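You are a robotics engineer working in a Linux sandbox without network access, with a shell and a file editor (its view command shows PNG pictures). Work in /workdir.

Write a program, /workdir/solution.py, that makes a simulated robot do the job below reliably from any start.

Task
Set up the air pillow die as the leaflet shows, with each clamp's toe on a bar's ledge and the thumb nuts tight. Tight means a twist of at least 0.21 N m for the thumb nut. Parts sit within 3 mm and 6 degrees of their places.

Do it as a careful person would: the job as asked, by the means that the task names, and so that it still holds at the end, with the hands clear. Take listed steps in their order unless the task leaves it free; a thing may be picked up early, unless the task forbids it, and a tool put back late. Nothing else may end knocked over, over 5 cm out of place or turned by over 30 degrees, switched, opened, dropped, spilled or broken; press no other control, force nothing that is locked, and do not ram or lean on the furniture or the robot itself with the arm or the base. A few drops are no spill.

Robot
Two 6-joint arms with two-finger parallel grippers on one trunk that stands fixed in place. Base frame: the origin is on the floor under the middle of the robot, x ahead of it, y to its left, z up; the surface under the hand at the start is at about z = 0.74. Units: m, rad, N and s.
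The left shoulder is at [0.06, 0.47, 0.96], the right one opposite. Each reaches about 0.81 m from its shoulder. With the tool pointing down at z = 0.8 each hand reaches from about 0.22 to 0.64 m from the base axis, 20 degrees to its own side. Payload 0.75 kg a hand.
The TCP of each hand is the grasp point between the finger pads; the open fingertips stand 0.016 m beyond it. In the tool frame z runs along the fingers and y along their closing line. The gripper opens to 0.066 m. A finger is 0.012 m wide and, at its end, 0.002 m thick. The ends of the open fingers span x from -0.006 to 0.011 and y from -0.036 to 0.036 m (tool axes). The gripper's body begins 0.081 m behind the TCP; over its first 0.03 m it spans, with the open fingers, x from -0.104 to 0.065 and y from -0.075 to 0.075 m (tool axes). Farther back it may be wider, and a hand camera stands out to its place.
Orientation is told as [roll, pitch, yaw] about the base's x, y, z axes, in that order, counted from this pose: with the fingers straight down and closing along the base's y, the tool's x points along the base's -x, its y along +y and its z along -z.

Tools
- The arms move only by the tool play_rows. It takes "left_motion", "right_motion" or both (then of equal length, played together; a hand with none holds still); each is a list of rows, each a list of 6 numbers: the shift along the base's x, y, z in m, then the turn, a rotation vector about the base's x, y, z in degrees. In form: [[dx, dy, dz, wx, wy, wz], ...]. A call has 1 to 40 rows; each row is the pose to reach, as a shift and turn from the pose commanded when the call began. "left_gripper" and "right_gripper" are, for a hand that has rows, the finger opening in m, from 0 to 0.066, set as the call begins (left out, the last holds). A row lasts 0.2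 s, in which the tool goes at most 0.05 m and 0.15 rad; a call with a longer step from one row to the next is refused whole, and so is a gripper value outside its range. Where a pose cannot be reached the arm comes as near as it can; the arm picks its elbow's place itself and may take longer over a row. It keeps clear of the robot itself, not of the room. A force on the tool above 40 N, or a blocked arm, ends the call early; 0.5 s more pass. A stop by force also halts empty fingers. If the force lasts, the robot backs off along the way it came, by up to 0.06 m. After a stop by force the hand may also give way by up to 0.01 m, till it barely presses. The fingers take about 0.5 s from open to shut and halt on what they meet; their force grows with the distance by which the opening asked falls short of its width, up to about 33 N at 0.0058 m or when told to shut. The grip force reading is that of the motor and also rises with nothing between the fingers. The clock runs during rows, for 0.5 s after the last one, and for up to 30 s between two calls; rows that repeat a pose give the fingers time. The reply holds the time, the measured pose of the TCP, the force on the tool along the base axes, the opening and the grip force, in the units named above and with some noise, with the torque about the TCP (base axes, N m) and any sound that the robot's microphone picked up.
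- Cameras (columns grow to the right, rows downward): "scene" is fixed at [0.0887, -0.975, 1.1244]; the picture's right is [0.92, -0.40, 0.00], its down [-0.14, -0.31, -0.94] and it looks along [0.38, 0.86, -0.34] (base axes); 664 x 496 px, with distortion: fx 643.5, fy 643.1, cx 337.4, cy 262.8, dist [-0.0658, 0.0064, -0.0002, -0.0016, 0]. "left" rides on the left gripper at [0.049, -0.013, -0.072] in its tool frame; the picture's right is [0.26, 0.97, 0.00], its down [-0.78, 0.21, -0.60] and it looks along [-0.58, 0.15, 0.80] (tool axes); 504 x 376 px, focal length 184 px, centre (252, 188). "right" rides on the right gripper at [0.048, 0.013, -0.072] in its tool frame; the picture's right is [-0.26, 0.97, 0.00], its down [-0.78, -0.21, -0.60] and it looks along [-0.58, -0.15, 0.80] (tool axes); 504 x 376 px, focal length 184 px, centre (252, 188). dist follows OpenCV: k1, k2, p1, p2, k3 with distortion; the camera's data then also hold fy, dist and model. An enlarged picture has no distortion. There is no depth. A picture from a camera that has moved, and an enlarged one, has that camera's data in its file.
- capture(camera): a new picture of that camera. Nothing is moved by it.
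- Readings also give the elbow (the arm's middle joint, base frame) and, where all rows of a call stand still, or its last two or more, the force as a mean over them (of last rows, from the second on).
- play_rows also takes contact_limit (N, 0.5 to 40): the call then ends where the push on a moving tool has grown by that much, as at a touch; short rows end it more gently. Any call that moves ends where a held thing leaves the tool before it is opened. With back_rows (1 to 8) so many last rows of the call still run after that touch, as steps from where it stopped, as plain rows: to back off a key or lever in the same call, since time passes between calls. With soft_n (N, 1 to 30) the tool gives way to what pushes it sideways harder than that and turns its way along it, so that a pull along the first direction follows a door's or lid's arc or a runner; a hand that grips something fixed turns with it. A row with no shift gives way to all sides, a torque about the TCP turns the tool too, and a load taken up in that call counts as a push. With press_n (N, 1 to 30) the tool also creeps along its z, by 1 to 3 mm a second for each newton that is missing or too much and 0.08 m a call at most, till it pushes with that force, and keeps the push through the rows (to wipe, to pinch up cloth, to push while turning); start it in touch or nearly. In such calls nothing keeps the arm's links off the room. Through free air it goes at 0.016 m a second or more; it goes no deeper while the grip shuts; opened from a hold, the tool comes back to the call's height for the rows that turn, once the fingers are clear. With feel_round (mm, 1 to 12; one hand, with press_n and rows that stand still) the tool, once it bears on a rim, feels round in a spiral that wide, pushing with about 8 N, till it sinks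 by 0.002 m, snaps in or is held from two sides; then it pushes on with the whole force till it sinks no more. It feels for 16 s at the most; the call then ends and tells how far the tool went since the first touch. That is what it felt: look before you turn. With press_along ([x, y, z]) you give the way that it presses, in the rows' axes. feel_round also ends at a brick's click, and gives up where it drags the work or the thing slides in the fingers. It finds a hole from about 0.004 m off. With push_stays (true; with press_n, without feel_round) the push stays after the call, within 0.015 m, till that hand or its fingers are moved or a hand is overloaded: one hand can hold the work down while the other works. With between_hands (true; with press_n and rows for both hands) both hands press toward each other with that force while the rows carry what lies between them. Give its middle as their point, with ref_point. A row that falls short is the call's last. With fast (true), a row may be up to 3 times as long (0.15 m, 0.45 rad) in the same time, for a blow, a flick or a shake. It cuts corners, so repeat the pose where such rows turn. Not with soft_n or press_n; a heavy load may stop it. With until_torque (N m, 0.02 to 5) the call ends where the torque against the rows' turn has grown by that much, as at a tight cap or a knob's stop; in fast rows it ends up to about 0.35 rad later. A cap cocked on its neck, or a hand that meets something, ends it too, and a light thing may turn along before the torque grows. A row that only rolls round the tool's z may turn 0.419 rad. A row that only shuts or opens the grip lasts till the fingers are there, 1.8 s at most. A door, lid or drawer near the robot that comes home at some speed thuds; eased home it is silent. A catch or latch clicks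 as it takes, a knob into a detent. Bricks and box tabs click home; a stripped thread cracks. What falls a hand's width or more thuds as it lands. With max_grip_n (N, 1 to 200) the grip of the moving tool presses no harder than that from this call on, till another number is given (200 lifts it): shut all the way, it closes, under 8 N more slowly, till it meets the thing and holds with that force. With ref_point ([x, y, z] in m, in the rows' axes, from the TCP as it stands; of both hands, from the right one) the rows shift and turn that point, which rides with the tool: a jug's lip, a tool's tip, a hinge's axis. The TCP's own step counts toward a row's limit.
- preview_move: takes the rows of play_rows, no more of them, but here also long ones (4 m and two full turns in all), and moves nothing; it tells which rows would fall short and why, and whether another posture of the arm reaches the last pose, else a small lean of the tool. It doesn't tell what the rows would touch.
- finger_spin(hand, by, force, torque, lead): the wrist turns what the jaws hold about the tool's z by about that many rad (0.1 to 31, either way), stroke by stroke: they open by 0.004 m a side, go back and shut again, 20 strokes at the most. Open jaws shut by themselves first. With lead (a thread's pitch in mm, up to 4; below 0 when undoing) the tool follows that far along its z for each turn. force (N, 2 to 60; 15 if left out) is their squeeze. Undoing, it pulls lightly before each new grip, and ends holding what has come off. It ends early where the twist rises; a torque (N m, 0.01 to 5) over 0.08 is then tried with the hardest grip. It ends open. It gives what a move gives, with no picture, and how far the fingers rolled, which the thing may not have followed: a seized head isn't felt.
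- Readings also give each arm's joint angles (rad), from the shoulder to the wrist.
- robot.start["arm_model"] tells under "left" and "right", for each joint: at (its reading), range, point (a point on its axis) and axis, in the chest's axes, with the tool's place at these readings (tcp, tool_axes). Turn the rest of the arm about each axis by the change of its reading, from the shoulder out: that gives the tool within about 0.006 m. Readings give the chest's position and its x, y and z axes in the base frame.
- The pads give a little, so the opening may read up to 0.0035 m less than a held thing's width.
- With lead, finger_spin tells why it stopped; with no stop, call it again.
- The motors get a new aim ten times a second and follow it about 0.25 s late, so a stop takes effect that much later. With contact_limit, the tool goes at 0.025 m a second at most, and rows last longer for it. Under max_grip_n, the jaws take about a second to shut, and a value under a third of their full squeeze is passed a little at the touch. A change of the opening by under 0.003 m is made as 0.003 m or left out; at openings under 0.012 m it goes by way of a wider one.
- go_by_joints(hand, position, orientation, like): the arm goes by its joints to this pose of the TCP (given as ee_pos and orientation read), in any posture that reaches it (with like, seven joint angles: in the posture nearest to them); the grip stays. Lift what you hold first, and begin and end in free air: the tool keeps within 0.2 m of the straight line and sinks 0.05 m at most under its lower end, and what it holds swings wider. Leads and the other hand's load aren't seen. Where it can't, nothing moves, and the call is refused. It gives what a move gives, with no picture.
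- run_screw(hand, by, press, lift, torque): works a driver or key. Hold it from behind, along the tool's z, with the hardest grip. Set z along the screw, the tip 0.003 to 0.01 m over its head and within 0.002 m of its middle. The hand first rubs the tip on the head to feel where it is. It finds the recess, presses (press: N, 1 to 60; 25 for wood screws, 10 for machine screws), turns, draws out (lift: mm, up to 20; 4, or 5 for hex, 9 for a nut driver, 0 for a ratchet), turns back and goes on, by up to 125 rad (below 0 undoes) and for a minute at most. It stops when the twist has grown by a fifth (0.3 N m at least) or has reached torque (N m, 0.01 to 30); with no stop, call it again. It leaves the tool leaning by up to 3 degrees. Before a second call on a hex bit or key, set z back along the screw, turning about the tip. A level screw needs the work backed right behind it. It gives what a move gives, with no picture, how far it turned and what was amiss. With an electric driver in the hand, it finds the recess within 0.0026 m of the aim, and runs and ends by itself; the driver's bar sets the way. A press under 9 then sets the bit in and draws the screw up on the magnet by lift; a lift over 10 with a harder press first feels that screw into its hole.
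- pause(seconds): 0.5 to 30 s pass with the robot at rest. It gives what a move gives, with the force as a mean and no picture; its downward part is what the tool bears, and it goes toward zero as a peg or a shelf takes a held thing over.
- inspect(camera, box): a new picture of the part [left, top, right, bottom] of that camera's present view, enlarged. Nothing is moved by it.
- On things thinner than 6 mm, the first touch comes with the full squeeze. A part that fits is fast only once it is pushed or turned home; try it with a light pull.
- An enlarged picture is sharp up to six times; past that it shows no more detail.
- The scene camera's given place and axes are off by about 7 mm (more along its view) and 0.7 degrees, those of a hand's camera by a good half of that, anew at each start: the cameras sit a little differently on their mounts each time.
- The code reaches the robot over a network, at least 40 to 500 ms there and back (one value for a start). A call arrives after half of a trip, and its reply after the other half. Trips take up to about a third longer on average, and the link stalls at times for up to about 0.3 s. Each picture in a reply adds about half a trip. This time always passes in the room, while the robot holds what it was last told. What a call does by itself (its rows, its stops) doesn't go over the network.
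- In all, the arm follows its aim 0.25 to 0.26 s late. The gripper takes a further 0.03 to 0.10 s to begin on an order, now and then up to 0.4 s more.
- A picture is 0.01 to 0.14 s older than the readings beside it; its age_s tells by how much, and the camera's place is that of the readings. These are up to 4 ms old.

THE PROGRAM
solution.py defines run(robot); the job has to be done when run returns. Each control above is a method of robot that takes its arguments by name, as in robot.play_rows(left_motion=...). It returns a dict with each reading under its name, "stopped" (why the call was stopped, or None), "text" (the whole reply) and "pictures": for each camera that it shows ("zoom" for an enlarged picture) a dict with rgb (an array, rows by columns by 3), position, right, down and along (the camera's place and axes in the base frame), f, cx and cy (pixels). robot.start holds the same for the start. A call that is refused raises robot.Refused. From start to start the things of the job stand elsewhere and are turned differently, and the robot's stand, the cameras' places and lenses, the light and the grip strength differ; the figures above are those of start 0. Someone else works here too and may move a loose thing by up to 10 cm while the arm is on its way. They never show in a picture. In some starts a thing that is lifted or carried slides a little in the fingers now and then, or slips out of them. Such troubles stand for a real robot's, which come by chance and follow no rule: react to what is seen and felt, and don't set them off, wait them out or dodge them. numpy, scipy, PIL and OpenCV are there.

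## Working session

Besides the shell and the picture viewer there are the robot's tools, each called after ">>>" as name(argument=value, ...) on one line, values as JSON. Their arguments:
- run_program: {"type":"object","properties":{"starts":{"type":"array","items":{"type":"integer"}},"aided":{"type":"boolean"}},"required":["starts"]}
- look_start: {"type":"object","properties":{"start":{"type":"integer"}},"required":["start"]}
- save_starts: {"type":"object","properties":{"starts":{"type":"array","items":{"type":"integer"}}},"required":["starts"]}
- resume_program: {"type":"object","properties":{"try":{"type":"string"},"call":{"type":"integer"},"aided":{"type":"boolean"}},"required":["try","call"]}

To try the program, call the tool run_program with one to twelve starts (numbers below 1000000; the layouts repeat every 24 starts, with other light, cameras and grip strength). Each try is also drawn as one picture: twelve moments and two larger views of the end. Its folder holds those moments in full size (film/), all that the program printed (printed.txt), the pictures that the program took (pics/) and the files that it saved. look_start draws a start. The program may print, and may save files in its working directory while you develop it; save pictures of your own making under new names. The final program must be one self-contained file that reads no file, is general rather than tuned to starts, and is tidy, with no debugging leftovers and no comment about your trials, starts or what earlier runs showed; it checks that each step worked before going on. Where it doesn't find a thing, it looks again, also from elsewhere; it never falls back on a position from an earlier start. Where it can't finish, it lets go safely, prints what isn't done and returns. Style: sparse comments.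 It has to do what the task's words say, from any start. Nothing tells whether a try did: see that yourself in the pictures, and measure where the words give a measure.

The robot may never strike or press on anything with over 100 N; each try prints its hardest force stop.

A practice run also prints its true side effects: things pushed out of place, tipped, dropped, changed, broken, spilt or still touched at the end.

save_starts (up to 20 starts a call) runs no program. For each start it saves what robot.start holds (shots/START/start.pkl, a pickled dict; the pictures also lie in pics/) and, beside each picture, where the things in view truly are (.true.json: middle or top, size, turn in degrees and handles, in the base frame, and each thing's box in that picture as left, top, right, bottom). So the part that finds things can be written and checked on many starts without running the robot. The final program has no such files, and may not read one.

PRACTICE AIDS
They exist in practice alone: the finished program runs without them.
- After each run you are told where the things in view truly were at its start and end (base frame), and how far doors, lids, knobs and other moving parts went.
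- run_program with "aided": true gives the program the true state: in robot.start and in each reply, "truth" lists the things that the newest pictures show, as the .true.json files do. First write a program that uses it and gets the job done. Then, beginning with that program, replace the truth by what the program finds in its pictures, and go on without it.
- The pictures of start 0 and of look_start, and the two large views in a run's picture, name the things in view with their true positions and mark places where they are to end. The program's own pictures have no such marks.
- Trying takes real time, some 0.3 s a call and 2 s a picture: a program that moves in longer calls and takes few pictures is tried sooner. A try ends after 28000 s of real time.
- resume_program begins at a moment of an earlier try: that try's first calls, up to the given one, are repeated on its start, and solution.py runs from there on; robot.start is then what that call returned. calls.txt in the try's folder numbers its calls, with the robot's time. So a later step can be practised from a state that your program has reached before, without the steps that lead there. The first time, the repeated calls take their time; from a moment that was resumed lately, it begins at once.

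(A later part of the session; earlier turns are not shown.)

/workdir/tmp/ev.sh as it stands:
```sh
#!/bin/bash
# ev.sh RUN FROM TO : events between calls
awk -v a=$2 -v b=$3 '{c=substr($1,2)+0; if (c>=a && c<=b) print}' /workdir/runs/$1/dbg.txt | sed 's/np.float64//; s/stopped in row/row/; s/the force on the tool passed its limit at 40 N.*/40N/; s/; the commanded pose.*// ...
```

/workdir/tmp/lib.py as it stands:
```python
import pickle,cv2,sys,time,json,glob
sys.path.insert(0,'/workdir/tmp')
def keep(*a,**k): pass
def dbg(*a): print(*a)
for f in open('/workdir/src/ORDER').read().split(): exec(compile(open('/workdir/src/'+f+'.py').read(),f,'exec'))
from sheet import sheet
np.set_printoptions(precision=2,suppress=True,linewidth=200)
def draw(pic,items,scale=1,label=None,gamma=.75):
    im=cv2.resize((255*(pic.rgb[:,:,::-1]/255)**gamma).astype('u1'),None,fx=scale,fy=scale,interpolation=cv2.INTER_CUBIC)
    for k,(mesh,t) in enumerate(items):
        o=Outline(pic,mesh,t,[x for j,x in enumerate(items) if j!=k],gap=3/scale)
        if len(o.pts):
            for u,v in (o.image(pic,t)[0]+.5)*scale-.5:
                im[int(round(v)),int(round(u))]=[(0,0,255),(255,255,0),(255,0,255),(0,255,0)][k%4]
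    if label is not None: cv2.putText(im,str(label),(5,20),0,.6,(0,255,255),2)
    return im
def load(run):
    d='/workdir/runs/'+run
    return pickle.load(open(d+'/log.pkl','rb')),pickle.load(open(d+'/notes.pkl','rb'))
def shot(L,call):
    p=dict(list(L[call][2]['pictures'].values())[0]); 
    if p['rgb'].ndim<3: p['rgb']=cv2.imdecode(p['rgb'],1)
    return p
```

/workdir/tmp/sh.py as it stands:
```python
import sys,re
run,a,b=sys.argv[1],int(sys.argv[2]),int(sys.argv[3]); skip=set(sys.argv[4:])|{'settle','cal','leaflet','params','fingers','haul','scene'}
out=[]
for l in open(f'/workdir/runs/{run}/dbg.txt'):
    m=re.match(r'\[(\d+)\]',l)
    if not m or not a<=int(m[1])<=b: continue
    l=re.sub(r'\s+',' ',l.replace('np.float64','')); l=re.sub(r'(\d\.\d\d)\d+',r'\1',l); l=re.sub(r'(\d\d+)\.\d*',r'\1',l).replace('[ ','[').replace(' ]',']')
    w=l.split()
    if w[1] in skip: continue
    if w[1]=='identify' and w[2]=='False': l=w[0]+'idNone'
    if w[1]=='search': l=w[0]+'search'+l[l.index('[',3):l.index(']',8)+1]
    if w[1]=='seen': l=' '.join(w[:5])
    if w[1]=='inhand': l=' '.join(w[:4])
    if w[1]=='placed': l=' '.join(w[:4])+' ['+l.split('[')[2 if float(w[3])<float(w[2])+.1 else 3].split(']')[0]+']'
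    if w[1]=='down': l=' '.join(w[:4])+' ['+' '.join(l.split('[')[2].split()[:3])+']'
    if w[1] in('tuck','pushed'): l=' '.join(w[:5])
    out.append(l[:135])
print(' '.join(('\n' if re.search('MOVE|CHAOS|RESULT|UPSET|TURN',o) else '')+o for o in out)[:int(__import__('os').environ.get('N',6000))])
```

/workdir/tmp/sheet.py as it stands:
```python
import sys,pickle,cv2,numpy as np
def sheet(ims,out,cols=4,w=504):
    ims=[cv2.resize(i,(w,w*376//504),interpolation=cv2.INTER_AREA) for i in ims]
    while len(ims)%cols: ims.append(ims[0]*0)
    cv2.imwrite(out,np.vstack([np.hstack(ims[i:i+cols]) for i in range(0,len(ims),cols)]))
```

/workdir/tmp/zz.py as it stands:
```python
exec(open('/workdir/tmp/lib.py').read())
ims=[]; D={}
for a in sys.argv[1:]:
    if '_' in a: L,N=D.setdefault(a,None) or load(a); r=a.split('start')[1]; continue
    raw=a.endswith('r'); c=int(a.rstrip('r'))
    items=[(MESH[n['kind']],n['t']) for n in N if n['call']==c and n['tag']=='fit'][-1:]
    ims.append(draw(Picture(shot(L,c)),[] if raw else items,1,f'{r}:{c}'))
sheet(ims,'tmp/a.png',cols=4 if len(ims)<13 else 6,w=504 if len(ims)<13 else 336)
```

View /workdir/tmp/a.png

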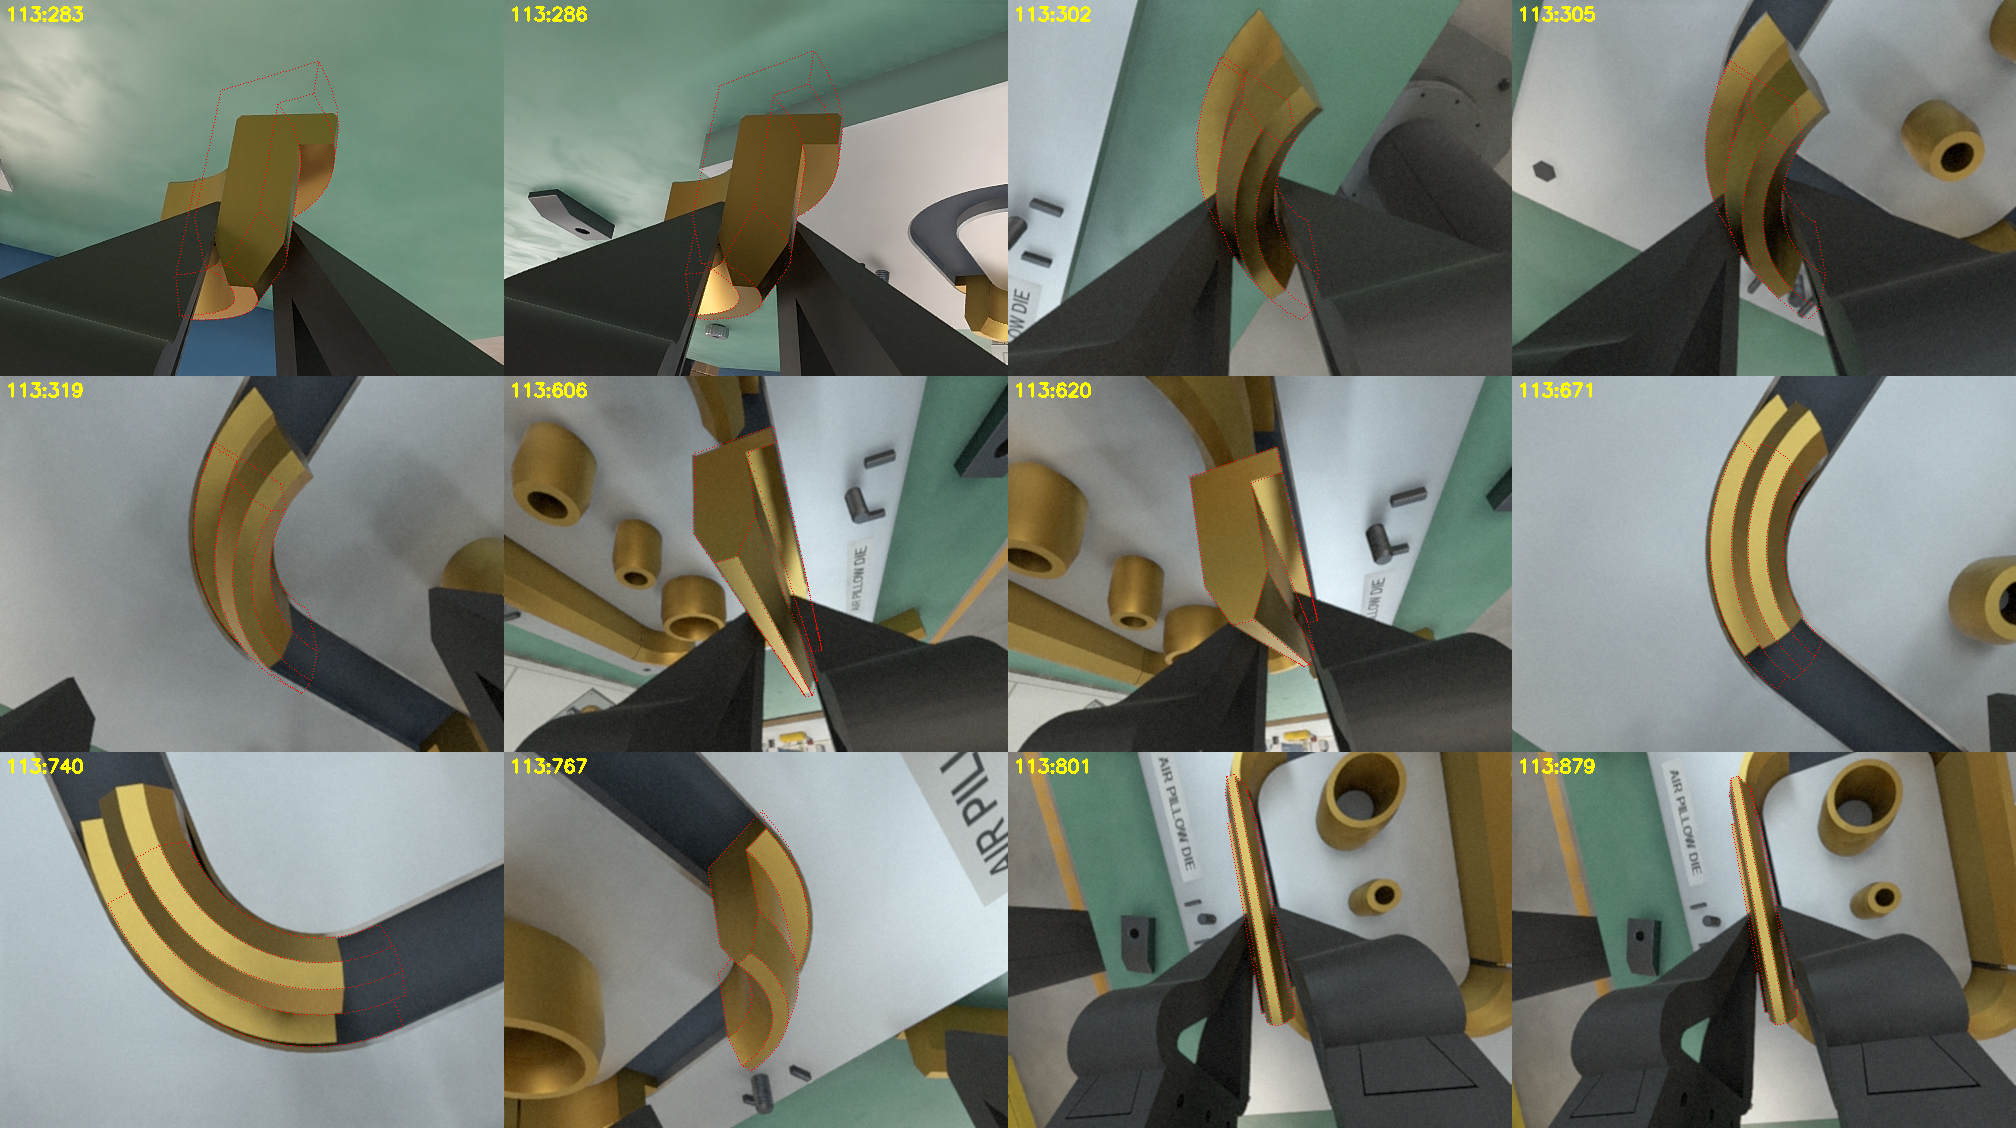

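```bash
cd /workdir; cat src/vis.py; c=$(grep -m1 "MOVE long" runs/027_start122/dbg.txt | sed 's/^\[\([0-9]*\).*/\1/'); N=5500 python tmp/sh.py 027_start122 $c 3000 seen
```

```text
class Picture:
    """An image with its lens; `told` is the camera pose that came with it."""

    def __init__(self, shot):
        rgb = np.ascontiguousarray(shot["rgb"])
        self.f, self.c = shot["f"], np.array([shot["cx"], shot["cy"]]) - 0.5
        if "dist" in shot:
            k = np.array([[self.f, 0, self.c[0]], [0, shot["fy"], self.c[1]], [0, 0, 1]])
            rgb = cv2.undistort(rgb, k, np.array(shot["dist"]), None, k * [[1, 1, 1], [1, self.f / k[1, 1], 1], [1, 1, 1]])
        self.rgb = rgb
        self.size = np.array(rgb.shape[1::-1])
        self.told = pose(np.array([shot["right"], shot["down"], shot["along"]]).T, shot["position"])
        self.tone = cv2.GaussianBlur(rgb.astype(np.float32), (0, 0), 0.6)
        self.hidden = np.zeros(rgb.shape[:2], np.uint8)

    def project(self, pts):
        return pts[..., :2] / np.maximum(pts[..., 2:], 1e-4) * self.f + self.c

    def rays(self, uv):
        uv = (np.asarray(uv, float) - self.c) / self.f
        return np.concatenate([uv, np.ones(uv.shape[:-1] + (1,))], -1)

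    def hide_fingers(self, tool, opening):
        for side in (1, -1):
            corners = apply(tool, finger_corners(opening, side))
            corners[..., 2] = np.maximum(corners[..., 2], 0.004)
            uv = np.round(self.project(corners)).astype(np.int32)
            for a, b in zip(uv, uv[1:]):
                cv2.fillConvexPoly(self.hidden, cv2.convexHull(np.vstack([a, b])), 1)
        grow = int(2 + self.f / 200)
        self.hidden = cv2.dilate(self.hidden, np.ones((2 * grow + 1,) * 2))

    def shows(self, uv, margin=2):
        ok = ((uv >= margin) & (uv <= self.size - 1 - margin)).all(-1)
        ij = np.clip(np.round(uv), 0, self.size - 1).astype(int)
        return ok & (self.hidden[ij[..., 1], ij[..., 0]] == 0)


def sample(image, uv):
    flat = uv.reshape(-1, 2).astype(np.float32)
    pad = np.zeros((-len(flat) % 512, 2), np.float32)
    out = cv2.remap(image, np.vstack([flat, pad]).reshape(-1, 512, 2), None, cv2.INTER_LINEAR,
                    borderMode=cv2.BORDER_REPLICATE)
    return out.reshape((-1,) + image.shape[2:])[:len(flat)].reshape(uv.shape[:-1] + image.shape[2:])


def covered(pts, mesh, t, slack=0.0004):
    """Which camera-frame points lie behind the mesh at pose t."""
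    out = np.zeros(len(pts), bool)
    centre = apply(t, mesh.centre)
    dist = np.linalg.norm(pts, axis=1)
    near = np.linalg.norm(np.cross(pts, centre), axis=1) < mesh.radius * dist
    if near.any():
        a, b, c = apply(t, mesh.verts)[mesh.tris].transpose(1, 0, 2)
        rows = np.stack([np.cross(b, c), np.cross(c, a), np.cross(a, b)])
        det = (a * rows[0]).sum(1)
        front = det < -1e-13
        lam = (rows[:, front] / det[front, None]).astype(np.float32) @ pts[near].T.astype(np.float32)
        out[near] = ((lam.min(0) > -1e-5) & (lam.sum(0) > 1 + slack / dist[near])).any(0)
    return out


class Outline:
    """Points along the visible edges of a mesh, in its own frame; poses are in the camera's frame."""

    def __init__(self, pic, mesh, t, others=(), gap=6.0, clip=True):
        eye = inv(t)[:3, 3]
        front = (((eye - mesh.anchors) * mesh.normals).sum(1) > 0)[mesh.sides]
        weight = np.where(front[:, 0] != front[:, 1], np.maximum(mesh.weight, 0.8) * (mesh.weight >= 0),
                          np.maximum(mesh.weight, 0) * front[:, 0])
        ids = np.flatnonzero(weight)
        ends = apply(t, mesh.verts[mesh.edges[ids]])
        ends[..., 2] = np.maximum(ends[..., 2], 0.03)
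        uv = pic.project(ends)
        marks = np.r_[0, np.cumsum(np.minimum(np.linalg.norm(uv[:, 1] - uv[:, 0], axis=1), 1500))]
        at = np.arange(gap / 2, marks[-1], gap)
        k = np.searchsorted(marks, at) - 1
        self.edge, self.frac = ids[k], ((at - marks[k]) / (marks[k + 1] - marks[k]))[:, None]
        a, b = mesh.verts[mesh.edges[self.edge]].transpose(1, 0, 2)
        self.pts = a + (b - a) * self.frac
        self.along = (b - a) / np.linalg.norm(b - a, axis=1, keepdims=True)
        self.weight = weight[self.edge]
        cam = apply(t, self.pts)
        keep = cam[:, 2] > 0.02
        if clip:
            keep &= pic.shows(pic.project(cam))
        for other, where in [(mesh, t), *others]:
            keep[keep] = ~covered(cam[keep], other, where)
        self.keep(keep)

    def keep(self, mask):
        for name in ("edge", "frac", "pts", "along", "weight"):
            setattr(self, name, getattr(self, name)[mask])

    def image(self, pic, t):
        uv = pic.project(apply(t, self.pts))
        d = pic.project(apply(t, self.pts + 1e-4 * self.along)) - uv
        d /= np.linalg.norm(d, axis=1, keepdims=True) + 1e-12
        return uv, np.stack([-d[:, 1], d[:, 0]], 1)


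def edge_peaks(pic, uv, normal, reach, count=4):
    """Offsets and strengths (0 to 1) of the clearest image edges along each normal."""
    steps = np.arange(-math.ceil(reach) - 2, math.ceil(reach) + 3, dtype=float)
    line = uv[:, None] + steps[:, None] * normal[:, None]
    side = np.stack([normal[:, 1], -normal[:, 0]], 1)[:, None] * 1.5
    strip = [sample(pic.tone, line + k * side) for k in (-1, 0, 1)]
    mean = sum(strip) / 3
    slope = np.linalg.norm(mean[:, 2:] - mean[:, :-2], axis=2) / 2
    skew = np.linalg.norm(strip[2] - strip[0], axis=2)[:, 2:-2] / 3
    left, mid, right = slope[:, :-2], slope[:, 1:-1], slope[:, 2:]
    power = np.maximum(mid - 1.5 * skew, 0) ** 2
    power = power / (power + (2.0 + 0.028 * mean[:, 2:-2].mean(2)) ** 2) * ((mid >= left) & (mid > right)) * pic.shows(line[:, 2:-2], 0)
    offset = steps[2:-2] + 0.5 * (left - right) / np.minimum(left - 2 * mid + right, -1e-6)
    best = np.argsort(-power, axis=1)[:, :count]
    return np.take_along_axis(offset, best, 1).clip(-99, 99), np.take_along_axis(power, best, 1)


def assign(miss, offset, power, sigma):
    """Soft choice among each point's candidate edges: residual, weight and support."""
    r = miss[:, None] - offset
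    like = power * np.exp(-0.5 * (r / sigma) ** 2)
    total = like.sum(1)
    return (like * r).sum(1) / (total + 1e-9), total / (total + 0.15), like.max(1)


class Fit:
    def __init__(self, t, score=0.0, count=0, info=None):
        self.t, self.score, self.count, self.info = t, score, count, info


def fit_edges(pics, mesh, t, spread, others=(), reach=(8, 4, 2), prior=None, pivot=None, gap=6.0):
    """Refine a pose in the camera's frame on pictures taken from one place."""
    pivot = mesh.centre if pivot is None else pivot
    prior = t if prior is None else prior
    stiff = inv(spread) if np.ndim(spread) == 2 else np.diag(np.asarray(spread, float) ** -2)
    result = Fit(t)
    for r in reach:
        sets = []
        for pic in pics:
            o = Outline(pic, mesh, t, others, gap)
            if len(o.pts):
                uv, normal = o.image(pic, t)
                sets.append((pic, o, uv, normal, *edge_peaks(pic, uv, normal, r)))
        count = sum(len(s[1].pts) for s in sets)
        if count < 8:
            return Fit(t)
        for sigma in np.maximum(np.array([0.5, 0.5, 0.4, 0.3, 0.25]) * r, 0.7):
            info, grad, support = np.zeros((6, 6)), np.zeros(6), 0.0
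            for pic, o, uv, normal, offset, power in sets:
                cam = apply(t, o.pts)
                res, w, like = assign(((pic.project(cam) - uv) * normal).sum(1), offset, power, sigma)
                z = cam[:, 2:]
                g = np.c_[normal, -(normal * cam[:, :2]).sum(1, keepdims=True) / z] * pic.f / z @ t[:3, :3]
                jac = np.c_[g, np.cross(o.pts - pivot, g)]
                w = w * o.weight / (2.5 * sigma ** 2)
                info += jac.T @ (jac * w[:, None])
                grad += jac.T @ (w * res)
                support += (like * o.weight).sum()
            t = nudge(t, -np.linalg.solve(info + stiff, grad + stiff @ apart(t, prior, pivot)), pivot)
        result = Fit(t, support / sum(s[1].weight.sum() for s in sets), count, info)
    return result


def slide_search(pic, mesh, t, reach, others=(), count=3, gap=5.0):
    """Best sideways shifts, by up to `reach` pixels, of the outline over the picture's edges."""
    o = Outline(pic, mesh, t, others, gap, clip=False)
    uv, normal = o.image(pic, t)
    keep = ((uv > -reach) & (uv < pic.size + reach)).all(1)
    if keep.sum() < 8:
        return []
    pick = np.flatnonzero(keep)[::keep.sum() // 250 + 1]
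    uv, normal, weight = np.round(uv[pick] / 2).astype(int), normal[pick], o.weight[pick]
    n = int(reach / 2) + 1
    maps, seen = (np.pad(a, [(0, 0)] * (a.ndim - 2) + [(2 * n + 1,) * 2] * 2) for a in edge_maps(pic))
    bins = np.round(np.arctan2(normal[:, 1], normal[:, 0]) / PI * len(maps)).astype(int) % len(maps)
    total, room = np.zeros((2, 2 * n + 1, 2 * n + 1), np.float32)
    for (u, v), b, w in zip(uv + n + 1, bins, weight):
        total += w * maps[b, v:v + 2 * n + 1, u:u + 2 * n + 1]
        room += w * seen[v:v + 2 * n + 1, u:u + 2 * n + 1]
    score = total / (room + 0.15 * weight.sum())
    peaks = np.argwhere(score >= cv2.dilate(score, np.ones((5, 5))))
    peaks = peaks[np.argsort(-score[tuple(peaks.T)])[:count]]
    centre = apply(t, o.pts[pick]).mean(0)
    out = []
    for v, u in peaks:
        ray = pic.rays(pic.project(centre) + 2 * np.array([u - n, v - n]))
        out.append((float(score[v, u]), shift(*(ray * centre[2] - centre)) @ t))
    return out


def edge_maps(pic, bins=12):
    """Half-size maps of edge strength for each direction, and of what the picture shows."""
    if not hasattr(pic, "maps"):
        gx, gy = (cv2.Sobel(np.sqrt(pic.tone + 6) * 16, cv2.CV_32F, *d, scale=0.125) for d in ((1, 0), (0, 1)))
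        xx, yy, xy = (cv2.GaussianBlur((a * b).sum(2), (0, 0), 0.8) for a, b in ((gx, gx), (gy, gy), (gx, gy)))
        power = np.hypot(xx - yy, 2 * xy)
        heading = np.arctan2(2 * xy, xx - yy)
        seen = (pic.hidden == 0).astype(np.float32)
        power = seen * power / (power + 15 + 0.5 * cv2.GaussianBlur(power, (0, 0), 2.5))
        maps = [cv2.dilate(power * np.exp(4 * (np.cos(heading - 2 * PI * b / bins) - 1)), np.ones((2, 2)))
                for b in range(bins)]
        pic.maps = np.array([m[::2, ::2] for m in maps]), seen[::2, ::2]
    return pic.maps
[292] placed 0.82 0.82 [-0.15 0.58 0.06 -2.29 -2.96 0.88] 
[292] MOVE long ('left', True, (11), 43, 0.01, 0) [-67 413 0.06] [60 0. -6.] 505  [302] closed 11 12  [304] inhand 0.69 0.69 [304] PUT True 9.46 [0.69 0. 1.31 0. -209 0.]  [307] inhand 0.68 0.68 [307] gap 0.69 0.61  [317] down 0 30 [-0.48 0.68 16] [318] inhand 0.78 0.78 [323] down 0 6.0 [0.49 -1.03 -0.27] [327] tuck [-0.32 0.55 -0.07 [332] placed 0.83 0.83 [0.42 1.17 0.03 2.34 -7.11 11] 
[332] MOVE long ('left', True, (1.8), 31, 0.01, 0) [-124 213 -0.09] [-60 0. -6.] 571  [340] closed 11 12  [342] inhand 0.71 0.71 [342] PUT True 0.72 [0. 0. 0. 0. 0. 0.]  [345] inhand 0.67 0.68 [345] gap 1.45 1.11  [353] down 0 32 [-1.55 0.99 20] [354] inhand 0.7 0.68 [361] down 0 6.0 [-0.4 -1.25 0.65] [366] placed 0.78 0.78 [-0.14 0.73 0.26 -1.5 0.11 2.83] 
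[366] MOVE short ('left', True, (0.8), 18, 0.01, 0) [-174 26 -0.06] [0. 90 -6.] 631  [376] closed 11 12  [378] inhand 0.78 0.77 [378] PUT True 0.39 [0. -0. 0. 0. 0. 0.]  [381] inhand 0.75 0.75 [381] gap 0.9 0.53  [385] down 0 32 [-0.98 1.18 21] [386] inhand 0.83 0.83 [388] down 0 6.0 [1.06 -0.57 1.38] [393] placed 0.82 0.81 [-0.28 -0.48 0.21 -0.78 -5.03 -0.26] 
[393] MOVE short ('left', False, (2.6), 0, 0.01, 0) [24 283 -0.33] [0. -90 -6.] 674  [401] closed 11 12  [403] inhand 0.85 0.84 [403] PUT False 2.24 (array([-174, 33, -16]), array([0., 0., 1.]))  [406] inhand 0.82 0.83 
[410] MOVE short ('right', True, (0.8), 18, 0.01, 0) [-172 32 0.] [0. -90 -6.] 709  [422] closed 11 12  [424] inhand 0.73 0.73 [424] PUT True 0.37 [0. 0. 0. 0. 0. 0.]  [427] inhand 0.73 0.73 [427] gap 0.27 0.33  [432] down 0 32 [0.3 -0.28 20] [433] inhand 0.77 0.81 [439] down 0 6.0 [1.02 0.48 0.5] [444] placed 0.83 0.79 [-0.51 0.87 0.25 1.22 -6.13 -1.96] 
[444] MOVE clamp ('right', True, (8.3), 46, 0.02, 0) [-182 -46 -10] [102 0. 0.] 764  [452] closed 23 24  [454] inhand 0.77 0.77 [454] PUT True 5.65 [0. 0. 12 0. 0. 436]  [457] inhand 0.52 0.76 [458] inhand 0.76 0.74 [458] PUT False 8.78 (array([-179, -233, -15]), array([0., 0., 1.]))  [461] inhand 0.77 0.77 
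[465] MOVE clamp ('right', True, (7.3), 46, 0.02, 0) [-172 -240 -11] [102 0. 0.] 810  [472] closed 23 24  [474] inhand 0.74 0.71 [474] PUT True 5.62 [0. 0. 12 0. 0. 436]  [477] inhand 0.68 0.66 [479] down 0 4.0 [0.04 -0.58 -5.37] [484] placed 0.12 0.76 [-0.45 0.78 2.64 100 -17 442] [484] straighten right 1.3 [12 -20 -22 -492 -527 -434]  [487] pushed [2.4 -2.35 1.29 [492] placed 0.17 0.61 [0.41 1.01 2.38 115 -0.61 326] [492] straighten right 1.3 [12 -20 -22 -492 -527 -434]  [497] pushed [2.17 -2.27 0.18 [502] placed 0.15 0.61 [0.47 1.33 2.15 110 -5.15 305] [502] straighten right 1.3 [12 -20 -22 -492 -527 -434]  [507] pushed [2.91 -1.49 -0.93 [512] placed 0.23 0.62 [0.39 1.22 2.09 119 -0.38 273] [512] straighten right 1.3 [12 -20 -22 -492 -527 -434]  [517] pushed [3. -1.29 1.37 [522] placed 0.23 0.65 [0.5 1.39 2.23 121 -26 232] [522] straighten right 1.29 [12 -20 -22 -492 -527 -434]  [528] pushed [1.75 -1.78 -1.74 [533] placed 0.24 0.64 [0.56 1.25 1.87 120 -6.78 224] [533] straighten right 1.29 [12 -20 -22 -492 -527 -434]  [540] pushed [4.17 -0.94 1.15 [545] placed 0.23 0.61 [0.58 1.16 2.44 121 5.12 229] 
[545] MOVE clamp ('right', False, (9.3), 0, 0.02, 0) [-104 -341 -11] [102 0. 0.] 954  [549]idNone [557] closed 23 24  [559] inhand 0.78 0.77 [559] PUT False 9.18 (array([-177 , -231, -15]), array([0., 0., 1.]))  [562] inhand 0.86 0.83 
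[566] MOVE clamp ('right', True, (7.8), 46, 0.02, 0) [-172 -240 -11] [102 0. 0.] 995  [573] closed 23 24  [575] inhand 0.78 0.75 [575] PUT True 6.26 [0. 0. 12 0. 0. 436]  [578] inhand 0.67 0.66 [581] down 0 4.0 [-0.06 0.97 2.77] [582] down 0 4.0 [0.06 1.23 1.86] [587] placed 0.02 0.44 [-0.15 -0.73 12 -22 -9.47 408] 
[587] MOVE clamp ('right', True, (10), 46, 0.02, 0) [92 -4.6 17] [102 0. 0.] 1030  
[590] MOVE clamp ('right', True, (9.8), 46, 0.02, 0) [93 -4.84 16] [102 0. 0.] 1034  [600] closed 23 24  [602] inhand 0.77 0.76 [602] PUT True 6.82 [0. 0. 12 0. 0. 436]  [605] inhand 0.7 0.71 [612] down 0 4.0 [0.38 0.88 1.65] [613] down 0 4.0 [0.38 1. 1.66] [618] placed 0.03 0.79 [0.47 0.46 12 154 -6.3 429] 
[618] MOVE clamp ('right', True, (10), 46, 0.02, 0) [93 -4.42 16] [102 0. 0.] 1074  [626] closed 23 24  [628] inhand 0.8 0.79 [628] PUT True 7.18 [0. 0. 12 0. 0. 436]  [631] inhand 0.66 0.68 [634] down 0 4.0 [0.05 1.13 2.14] [635] down 0 4.0 [0.27 1.3 1.75] [640] placed 0.03 0.36 [-0.23 -0.63 12 -64 28 407] [645] placed 0.19 0.5 [1.12 0.03 11 164 21 426] 
[645] MOVE clamp ('right', True, (12), 45, 0.02, 0) [94 -4.87 16] [102 0. 0.] 1112  [652] closed 23 24  [654] inhand 0.78 0.76 [654] PUT True 7.02 [0. 0. 12 0. 0. 436]  [657] inhand 0.66 0.66 [660] down 0 4.0 [0.33 1.46 1.39] [661] down 0 4.0 [0.45 1.35 1.91] [666] placed 0.03 0.37 [-0.05 -0.69 12 -54 13 412] [671] placed 0.18 0.47 [1.79 0.55 11 160 20 427] 
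[671] MOVE clamp ('right', True, (13), 45, 0.02, 0) [94 -4.34 16] [102 0. 0.] 1147  [683] closed 23 24  [685] inhand 0.73 0.75 [685] PUT True 6.85 [0. 0. 12 0. 0. 436]  [688] inhand 0.71 0.72 [690] down 0 4.0 [2.39 1.15 3.89] [691] down 0 4.0 [3.13 1.8 3.81] [694] inhand 0.72 0.7 [699] down 1 4.0 [1.59 0.68 4.] [700] down 1 4.0 [1.92 1.57 3.83] [707] down 2 4.0 [2.42 1.64 3.71] [708] down 2 4.0 [2.74 2.02 3.64] [716] down 3 4.0 [0.87 0.91 1.72] [717] down 3 4.0 [1.25 1.34 1.62] [722] placed 0.01 0.49 [3.28 1.04 11 123 16 450] 
[722] MOVE clamp ('right', True, (14), 44, 0.02, 0) [96 -3.89 15] [102 0. 0.] 1225  [733] closed 23 24  [735] inhand 
```

```bash
cd /workdir; for s in 118 107; do echo == $s; grep -E "MOVE nut|TURN|UPSET" runs/027_start$s/dbg.txt | sed 's/np.float64//; s/  */ /g; s/\(\.[0-9]\)[0-9]*/\1/g' | cut -c1-120 | head -42; done
```

```text
== 118
[1365] MOVE nut ('right', True, (2.9), 40, 0.0, 114) [-120.3 -311.0 -8.7] [102. 0. 10.] 2345.6
[1380] UPSET stopped in row 3 (right hand): the force on the tool passed its limit at 40 N (the readings are from after 
[1391] UPSET stopped in row 3 (right hand): the held thing left the tool; the commanded pose is now the measured one
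[1689] MOVE nut ('right', True, (2.9), 40, 0.0, 84) [ -0.2 -354.7 -8.9] [102. 0. 10.] 3123.6
[1712] TURN right 4.3 40.0 20.8 62.0 54.0 0.7 3162.9
[1902] TURN right 5.3 40.0 20.8 66.0 60.0 0.6 3493.1
[2001] MOVE nut ('right', False, (3.0), 18, 0.0, 24) [ 99.1 -197.0 -9.0] [ 0. 132. 10.] 3646.6
[2024] MOVE nut ('left', True, (1.1), 10, 0.0, -120) [-172. 64. -9.] [ 0. 132. 10.] 3687.7
[2049] TURN left 1.9 18.0 20.9 282.0 120.0 0.9 3732.8
[2126] TURN left 1.9 10.0 20.3 284.0 118.0 0.8 3906.8
[2175] MOVE nut ('right', True, (1.4), 25, 0.0, 12) [ 179.9 -323.5 -9. ] [-102. 0. 10.] 3991.8
[2203] TURN right 1.1 0.0 20.7 22.0 284.0 1.0 4046.1
[2236] TURN right 1.0 0.0 19.2 26.0 268.0 1.0 4139.1
[2349] MOVE nut None None [ -0. -132. 10.] 4326.3
== 107
[595] MOVE nut ('left', True, (1.0), 0, 0.0, -42) [-158.1 -99.6 -9.0] [102. 0. 10.] 989.5
[625] TURN left 1.7 0.0 20.7 124.0 328.0 0.7 1047.3
[657] TURN left 1.8 10.0 20.3 30.0 132.0 0.8 1139.3
[757] MOVE nut ('right', False, (2.2), 0, 0.0, 36) [ -19.3 -294.8 -9.0] [ 0. 132. 10.] 1296.2
[775] MOVE nut ('left', True, (0.6), 0, 0.0, 42) [-172. -96. -9.] [ 0. 132. 10.] 1333.0
[786] UPSET stopped in row 9 (left hand): the held thing left the tool; the commanded pose is now the measured one
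[792] MOVE nut ('left', True, (1.2), 5, 0.0, -48) [-167.6 -135.5 -12.7] [ 0. 132. 10.] 1365.4
[814] TURN left 0.9 0.0 19.2 26.0 242.0 1.7 1411.3
[824] TURN left 1.0 0.0 19.2 24.0 244.0 1.7 1437.6
[1219] TURN left 1.0 0.0 19.2 24.0 244.0 1.7 2030.8
[1612] TURN left 1.0 0.0 19.2 24.0 244.0 1.7 2627.7
[2004] TURN left 1.0 0.0 19.2 24.0 244.0 1.7 3221.6
[2398] TURN left 1.0 0.0 19.2 24.0 244.0 1.7 3819.4
[2785] TURN left 1.0 0.0 19.2 24.0 244.0 1.7 4405.3
[2796] TURN left 1.0 0.0 19.2 24.0 244.0 1.7 4432.9
[2805] TURN left 1.0 0.0 19.2 24.0 244.0 1.7 4453.5
[2813] TURN left 1.0 0.0 19.2 24.0 244.0 1.7 4471.9
[2821] TURN left 1.0 0.0 19.2 24.0 244.0 1.7 4490.2
[2831] TURN left 1.0 0.0 19.2 24.0 244.0 1.7 4511.6
[2839] TURN left 1.0 0.0 19.2 24.0 244.0 1.7 4530.1
[2848] TURN left 1.0 0.0 19.2 24.0 244.0 1.7 4549.8
[2856] TURN left 1.0 0.0 19.2 24.0 244.0 1.7 4568.6
[2864] TURN left 1.0 0.0 19.2 24.0 244.0 1.7 4586.9
[2872] TURN left 1.0 0.0 19.2 24.0 244.0 1.7 4606.1
[2882] TURN left 1.0 0.0 19.2 24.0 244.0 1.7 4628.4
[2890] TURN left 1.0 0.0 19.2 24.0 244.0 1.7 4647.5
[2899] TURN left 1.0 0.0 19.2 24.0 244.0 1.7 4668.4
[2907] TURN left 1.0 0.0 19.2 24.0 244.0 1.7 4688.0
[2915] TURN left 1.0 0.0 19.2 24.0 244.0 1.7 4707.4
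[2923] TURN left 1.0 0.0 19.2 24.0 244.0 1.7 4726.8
[2932] TURN left 1.0 0.0 19.2 24.0 242.0 1.7 4747.0
[2940] TURN left 1.0 0.0 19.2 24.0 242.0 1.7 4765.7
[2949] TURN left 1.0 0.0 19.2 24.0 242.0 1.7 4785.8
[2957] TURN left 1.0 0.0 19.2 24.0 242.0 1.7 4804.6
[2965] TURN left 1.0 0.0 19.2 24.0 242.0 1.7 4823.2
[2973] TURN left 1.0 0.0 19.2 24.0 242.0 1.7 4840.9
[2983] TURN left 1.0 0.0 19.2 24.0 242.0 1.7 4861.4
[2991] TURN left 1.0 0.0 19.2 24.0 242.0 1.7 4879.7
[3000] TURN left 1.0 0.0 19.2 24.0 242.0 1.7 4898.5
[3010] TURN left 1.0 0.0 19.2 24.0 242.0 1.7 4919.4
[3019] TURN left 1.0 0.0 19.2 24.0 242.0 1.7 4938.4
[3028] TURN left 1.0 0.0 19.2 24.0 242.0 1.7 4957.8
```

```bash
cd /workdir; N=3000 python tmp/sh.py 027_start107 775 860; echo; echo; N=1500 python tmp/sh.py 027_start107 2780 2815; echo; N=2500 python tmp/sh.py 027_start118 1365 1500; echo; grep -E "^\[[0-9]+\] MOVE" runs/027_start118/dbg.txt | sed 's/np.float64//; s/  */ /g; s/\(\.[0-9]\)[0-9]*/\1/g' | awk '{printf "%s%s:%s ", $1,$3,$NF}'; python tmp/zz.py 027_start107 784 789r 792 798 805 814 824 900 2000 2805 2813 2907
```

```text
[775] MOVE nut ('left', True, (0.6), 0, 0.02, 42) [-172 -96 -9.] [0. 132 10] 1333  [779] seen 0.88 172 0.87 [783] seen 0.84 207 0.83 [785] closed 27 27  
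[786] UPSET stopped in row 9 (left hand): the held thing left the tool; the commanded pose is now the measured one  [792] identify ('nut', False) [-167 -135 -12] [0.05 -0.08 1.] 5.72 1.63  [792]search[-174 -95 7.] 
[792] MOVE nut ('left', True, (1.2), 5, 0.02, -48) [-167 -135 -12] [0. 132 10] 1365  [795] seen 0.59 170 0.9 [797] seen 0.55 212 0.87 [799] closed 26 27  [801] inhand 0.45 0.45 [801] PUT True 0.33 [0. -0. 5.2 0. 0. 279]  [804] inhand 0.57 0.55 [807] down 0 0.5 [-0.78 0.41 -2.9] [814] placed 0.61 0.61 [0.65 0.32 -2.93 -1.12 -3.36 -0.01] 
[814] TURN left 0.91 0.0 19 26 242 1.79 1411  [818] height 0.52 185 -2.93 [0.38 0.38 -2.82 -5.28 2.5 0.01]  [821] height 0.61 155 0 [0.3 0.24 -2.41 -2.25 2.24 -0.01]  [824] placed 0.71 0.72 [-0.86 -0.54 0.72 2.54 1.05 4.23] 
[824] TURN left 1.04 0.0 19 24 244 1.79 1437  [827] height 0.52 185 0.0 [0.35 0.13 -2.8 -9.19 1.3 -0.]  [829] grip 26 0.01 0.0 [-0.19 0.25 0.01 0.93 -1.93 -2.61]  [830] step 0.1 0.0 0.05 26 [-0.63 -0.07 0.03 -0.28 2.94 3.32]  [831] step 0.1 0.0 0.08 26 [0.44 -1.06 -0.01 -2.97 -4.15 6.49]  [832] step 0.1 0.0 0.03 26 [0. -0.21 -0.09 -0.79 -0.58 3.46]  [833] step 0.1 0.0 0.06 26 [-0.23 -0.01 0.01 0.13 -2.02 6.5]  [834] step 0.1 0.0 0.05 26 [-0.37 -0.09 -0.07 1.7 1.2 6.47]  [835] step 0.1 0.0 0.04 26 [-0.01 -0.65 0.2 -1.54 -2.33 3.51]  [836] step 0.1 0.0 0.01 26 [-0.84 -0.36 -0.09 -1.2 -0.43 2.45]  [837] step 0.1 0.0 0.06 26 [-0.75 0.07 0.02 0.51 -1.56 3.44]  [838] step 0.1 0.0 0.01 26 [-0.27 -0.39 -0.11 -2.1 -3.44 -1.6]  [839] step 0.1 0.0 0.04 26 [-0.55 -0.2 -0.09 -0.61 -2.24 5.36]  [840] step 0.1 0.0 0.02 26 [-0.52 -0.19 -0.08 0.42 0.11 2.33]  [841] step 0.1 0.0 0.07 26 [-0.36 0.14 0.02 0.55 -1.14 10]  [842] step 0.1 0.0 0.04 26 [0.11 -0.4 0.01 -0.05 -0.81 3.24]  [843] step 0.1 0.0 0.03 26 [0.03 -0.11 0.01 1.1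 -3.33 4.18]  [844] step 0.1 0.0 0.02 26 [-0.07 -0.33 -0.1 -2.2 0.13 1.13]  [845] step 0.1 0.0 0.03 26 [-0.7 -0.01 -0.07 -0.03 2.6 -1.86]  [846] step 0.1 0.0 0.0 26 [0. -0.08 -0.09 -0.17 -0.75 0.08]  [847] step 0.1 0.0 0.04 26 [-0.18 0.15 -0.08 -0.32 1.14 3.08]  [848] step 0.1 0.0 0.03 26 [-0. -0.4 0.01 0.04 -1.12 0.07]  [849] step 0.1 0.0 -0.03 26 [-0.01 -0.26 -0.01 -1.4 -2.56 -1.99]  [850] step 0.1 0.0 -0.01 26 [0.01 -0.23 -0.11 -2.17 -2.06 -3.]  [851] step 0.1 0.0 0.04 26 [-0.5 -0.56 0.11 1.51 -0.79 3.16]  [852] step 0.1 0.0 0.0 26 [-0.32 -0.54 0.1 -0.52 -0.59 3.12]  [853] step 0.1 0.0 0.02 26 [-0.19 -0.23 0.1 -0.49 -0.08 2.16]  [854] step 0.1 0.0 -0.02 26 [-0.22 -0.02 0.1 0.29 -0.31 1.23]  [855] step 0.1 0.0 0.02 26 [0.05 -0.05 -0. -0.86 0.14 5.23]  [856] step 0.1 0.0 0.02 26 [0.07 -0.08 0. -0.87 0.88 2.28]  [857] step 0.1 0.0 0.04 26 [0.13 -0.03 0.07 -1.66 -5.08 1.42]  [858] step 0.1 0.0 0.03 26 [-0.51 0.29 -0.3 0.7 -0.8 0.44]  [859] step 0.1 0.0 -0.0 26 [0.18 0.09 1.11 1.13 1.04 0.5]  [860] step 0.1 0.0 0.07 26 [0.17 0.1


[2780] step 0.1 0.0 -0.04 26 [0.16 0. -0.11 -3.18 0.27 -6.75]  [2781] step 0.1 0.0 0.02 7.3 [-0.02 0.03 -0.01 -4.48 2.06 6.23]  [2785] height 0.1 205 0.0 [0.9 0.53 0.28 -0.05 9.18 -0.]  
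[2785] TURN left 1.04 0.0 19 24 244 1.79 4405  [2788] height 0.06 206 0.0 [-0.54 0.62 2.18 -7.92 -8.16 -0.]  [2793] grip 7.3 -0.02 0.0 [-0.2 0.12 -0.27 0.1 -0.03 -1.6]  [2796] height 0.11 212 0.0 [0.56 -0.13 8.15 -0.23 2.34 -0.01]  
[2796] TURN left 1.04 0.0 19 24 244 1.79 4432  [2799] height 0.05 202 0.0 [-0.57 0.51 2.26 -3.8 -3.19 0.]  [2802] grip 7.3 -0.03 0.0 [-0.31 0.7 -0.44 1.55 6.27 -2.68]  [2805] height 0.09 205 0.0 [0.49 -0.2 7.72 0.56 0.82 0.]  
[2805] TURN left 1.04 0.0 19 24 244 1.79 4453  [2808] height 0.07 209 0.0 [0.6 0.13 8.27 0.42 0.93 0.]  [2810] grip 7.3 0.02 0.0 [-0.28 0.31 -0.26 2.03 0.73 0.45]  [2813] height 0.09 207 0.0 [0.43 -0. 7.82 -1.45 -0.95 0.01]  
[2813] TURN left 1.04 0.0 19 24 244 1.79 4471 

[1365] placed 0.75 0.75 [-0.03 0.1 0.8 1.13 -12 -5.73] 
[1365] MOVE nut ('right', True, (2.9), 40, 0.02, 114) [-120 -311 -8.76] [102 0. 10] 2345  [1368] seen 0.86 216 0.79 [1370] seen 0.71 268 0.8 [1373] closed 26 27  [1375] inhand 0.79 0.79 [1375] PUT True 1.59 [0. 0. 5.2 0. 0. 1117]  [1378] inhand 0.72 0.73 
[1380] UPSET stopped in row 3 (right hand): the force on the tool passed its limit at 40 N (the readings are from after the stop); the  [1383] inhand 0.77 0.77 [1383] PUT True 3.39 [0. 0. 5.2 0. 0. 767]  [1386] inhand 0.73 0.73 
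[1391] UPSET stopped in row 3 (right hand): the held thing left the tool; the commanded pose is now the measured one  [1396]search[94 -2.52 7.] [1398]search[155 14 -6.] [1400]search[90 -100 -16] [1403]search[10 140 -16] [1406]search[50 -180 -16] [1408]search[-110 60 -16] [1410]search[-228 31 -6.] [1412]search[-230 -58 -6.] [1415] plate? 0.58 149 [-0.67 0.89 -0.41 6.24 4.94 -2.67]  [1415]search[210 220 -16] [1415] travel room -59 10  [1417]search[-230 169 -6.] [1421]idNone [1422]idNone [1422]search[170 -260 -16] [1424]search[-228 -208 -6.] [1428]idNone [1428]search[290 220 -16] [1432]idNone [1432]search[290 -260 -16] [1434]search[-119 -427 -6.] [1436]search[59 -480 -6.] [1439]search[290 340 -16] [1443]idNone [1443]search[-211 -440 -6.] [1445]search[196 -466 -6.] [1447]search[-211 -479 -6.] [1450]search[152 583 -6.] [1453]search[290 -540 -16] [1456]search[-190 500 -16] [1458]search[-195 706 -6.] [1460]search[94 -2.52 7.] [1462]search[154 14 -6.] [1464]search[10 20 -16] [1468]idNone [1468]search[90 -100 -16] [1471]idNone [1471]search[130 -140 -16] [1474]idNone [1474]search[10 -140 -16] [1476]search[-70 20 -16] [1479]search[-70 100 -16] [1483]idNone [1483]search[-8.64 -291 -6.] [1485]search[130 -220 -16] [1488]idNone [1488]search[26 -317 -6.] [1490]search[-222 -137 -6.] [1493]search[210 220 -16] [1495]search[-110 180 -16] [1498]search[210 -260 -16]

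[101]ring:197.2 [127]spot:238.6 [150]spot:272.5 [171]corner:305.0 [184]corner:330.2 [216]corner:379.9 [235]corner:415.4 [263]corner:460.3 [290]corner:504.9 [306]corner:536.6 [330]long:577.0 [400]long:738.4 [544]long:1070.3 [581]long:1127.2 [594]long:1152.3 [612]long:1184.2 [647]short:1238.6 [707]long:1323.5 [739]short:1374.6 [796]short:1472.0 [863]short:1569.0 [929]short:1659.9 [982]corner:1734.2 [1009]corner:1776.5 [1039]short:1824.0 [1070]short:1872.8 [1095]short:1915.2 [1149]corner:1995.1 [1199]corner:2067.7 [1222]short:2107.3 [1256]clamp:2160.3 [1287]clamp:2211.5 [1314]clamp:2258.5 [1340]clamp:2301.6 [1365]nut:2345.6 [1689]nut:3123.6 [2001]nut:3646.6 [2024]nut:3687.7 [2175]nut:3991.8 [2349]nut:4326.3 Traceback (most recent call last):
  File "/workdir/tmp/zz.py", line 7, in <module>
    ims.append(draw(Picture(shot(L,c)),[] if raw else items,1,f'{r}:{c}'))
                            ~~~~^^^^^
  File "<string>", line 21, in shot
IndexError: list index out of range
```

View /workdir/runs/027_start107/film.png

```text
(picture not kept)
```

```bash
cd /workdir; bash tmp/ev.sh 027_start118 1373 1392 200; python - <<'EOF'
exec(open('/workdir/tmp/lib.py').read())
L,N=load('027_start118')
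for c in range(1376,1394):
    n,k,r=L[c]
    if isinstance(r,dict) and 'right_ee_pos' in r: print(c,n,len(k.get('right_motion',[])),r['time_s'],r['right_ee_pos'],r['right_force'],r['right_opening'],(r['stopped'] or '')[:40])
EOF
python tmp/zz.py 027_start118 1375 1377r 1378 1382r 1383 1385r 1386 1396r 1460r 1462r 1712 1902
```

```text
[1373] closed 26.6 27.0
[1375] inhand 0.79 0.79 219 [ 0.61 0.06 -0.08 0.48 -3.4 2.61] [ 0.63 0.06 -0.09 0.3 -3.42 -16.62] 26.6
[1375] PUT True 1.59 [ 0. 0. 5.2 0. 0. 1117.01]
[1378] inhand 0.72 0.73 218 [-0.11 -0.03 -0.01 -1.58 1.71 10.27] [-0.1 -0.03 -0.01 -1.4 1.63 9.07] 26.6
[1380] UPSET row 3 (right hand): 40N
[1383] inhand 0.77 0.77 194 [ 5.79 -1.15 -0.74 -78.41 -191.69 -4.55] [ 5.93 -1.19 -0.78 -81.99 -191.89 17.44] 26.4
[1383] PUT True 3.39 [ 0. 0. 5.2 0. 0. 767.94]
[1386] inhand 0.73 0.73 188 [ 0.16 -0. -0.1 0.15 -1.32 8.45] [ 0.12 0. -0.08 -0.04 -1.04 -4.42] 26.4
[1391] UPSET row 3 (right hand): the held thing left the tool
1376 play_rows 13 2370.9 [0.6149, -0.0503, 0.8213] [-7.8, -4.3, -1.1] 0.0266 
1379 play_rows 6 2374.2 [0.6161, -0.0547, 0.7933] [-12.8, -9.0, 1.3] 0.0263 
1380 play_rows 3 2376.0 [0.6167, -0.053, 0.7941] [0.6, 0.1, -0.2] 0.0269 stopped in row 3 (right hand): the force
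1381 play_rows 6 2378.1 [0.6153, -0.0554, 0.8087] [15.2, 9.0, -4.1] 0.0264 
1382 go_by_joints 0 2379.2 [0.6164, -0.0547, 0.8184] [14.3, 9.2, -5.5] 0.0264 
1384 play_rows 6 2382.1 [0.6139, -0.0531, 0.8277] [-11.8, -7.0, 0.4] 0.0264 
1387 play_rows 6 2385.4 [0.6164, -0.0536, 0.8045] [-13.8, -9.4, 0.7] 0.0264 
1388 play_rows 3 2387.0 [0.6147, -0.0544, 0.7947] [0.9, 1.7, -7.8] 0.0264 
1389 play_rows 3 2388.5 [0.6148, -0.0549, 0.7989] [-9.9, -6.8, -1.3] 0.0262 
1390 play_rows 3 2389.9 [0.6146, -0.0552, 0.7972] [-9.7, -7.9, -1.2] 0.0262 
1391 play_rows 3 2391.5 [0.6129, -0.0509, 0.8002] [-0.6, -0.4, 0.0] 0.0 stopped in row 3 (right hand): the held 
1392 play_rows 1 2392.8 [0.6125, -0.0517, 0.796] [10.3, 7.7, -0.5] 0.012 
1393 play_rows 6 2394.9 [0.6129, -0.0528, 0.8114] [9.9, 6.3, -0.8] 0.012 Traceback (most recent call last):
  File "/workdir/tmp/zz.py", line 7, in <module>
    ims.append(draw(Picture(shot(L,c)),[] if raw else items,1,f'{r}:{c}'))
                            ~~~~^^^^^
  File "<string>", line 21, in shot
IndexError: list index out of range
```

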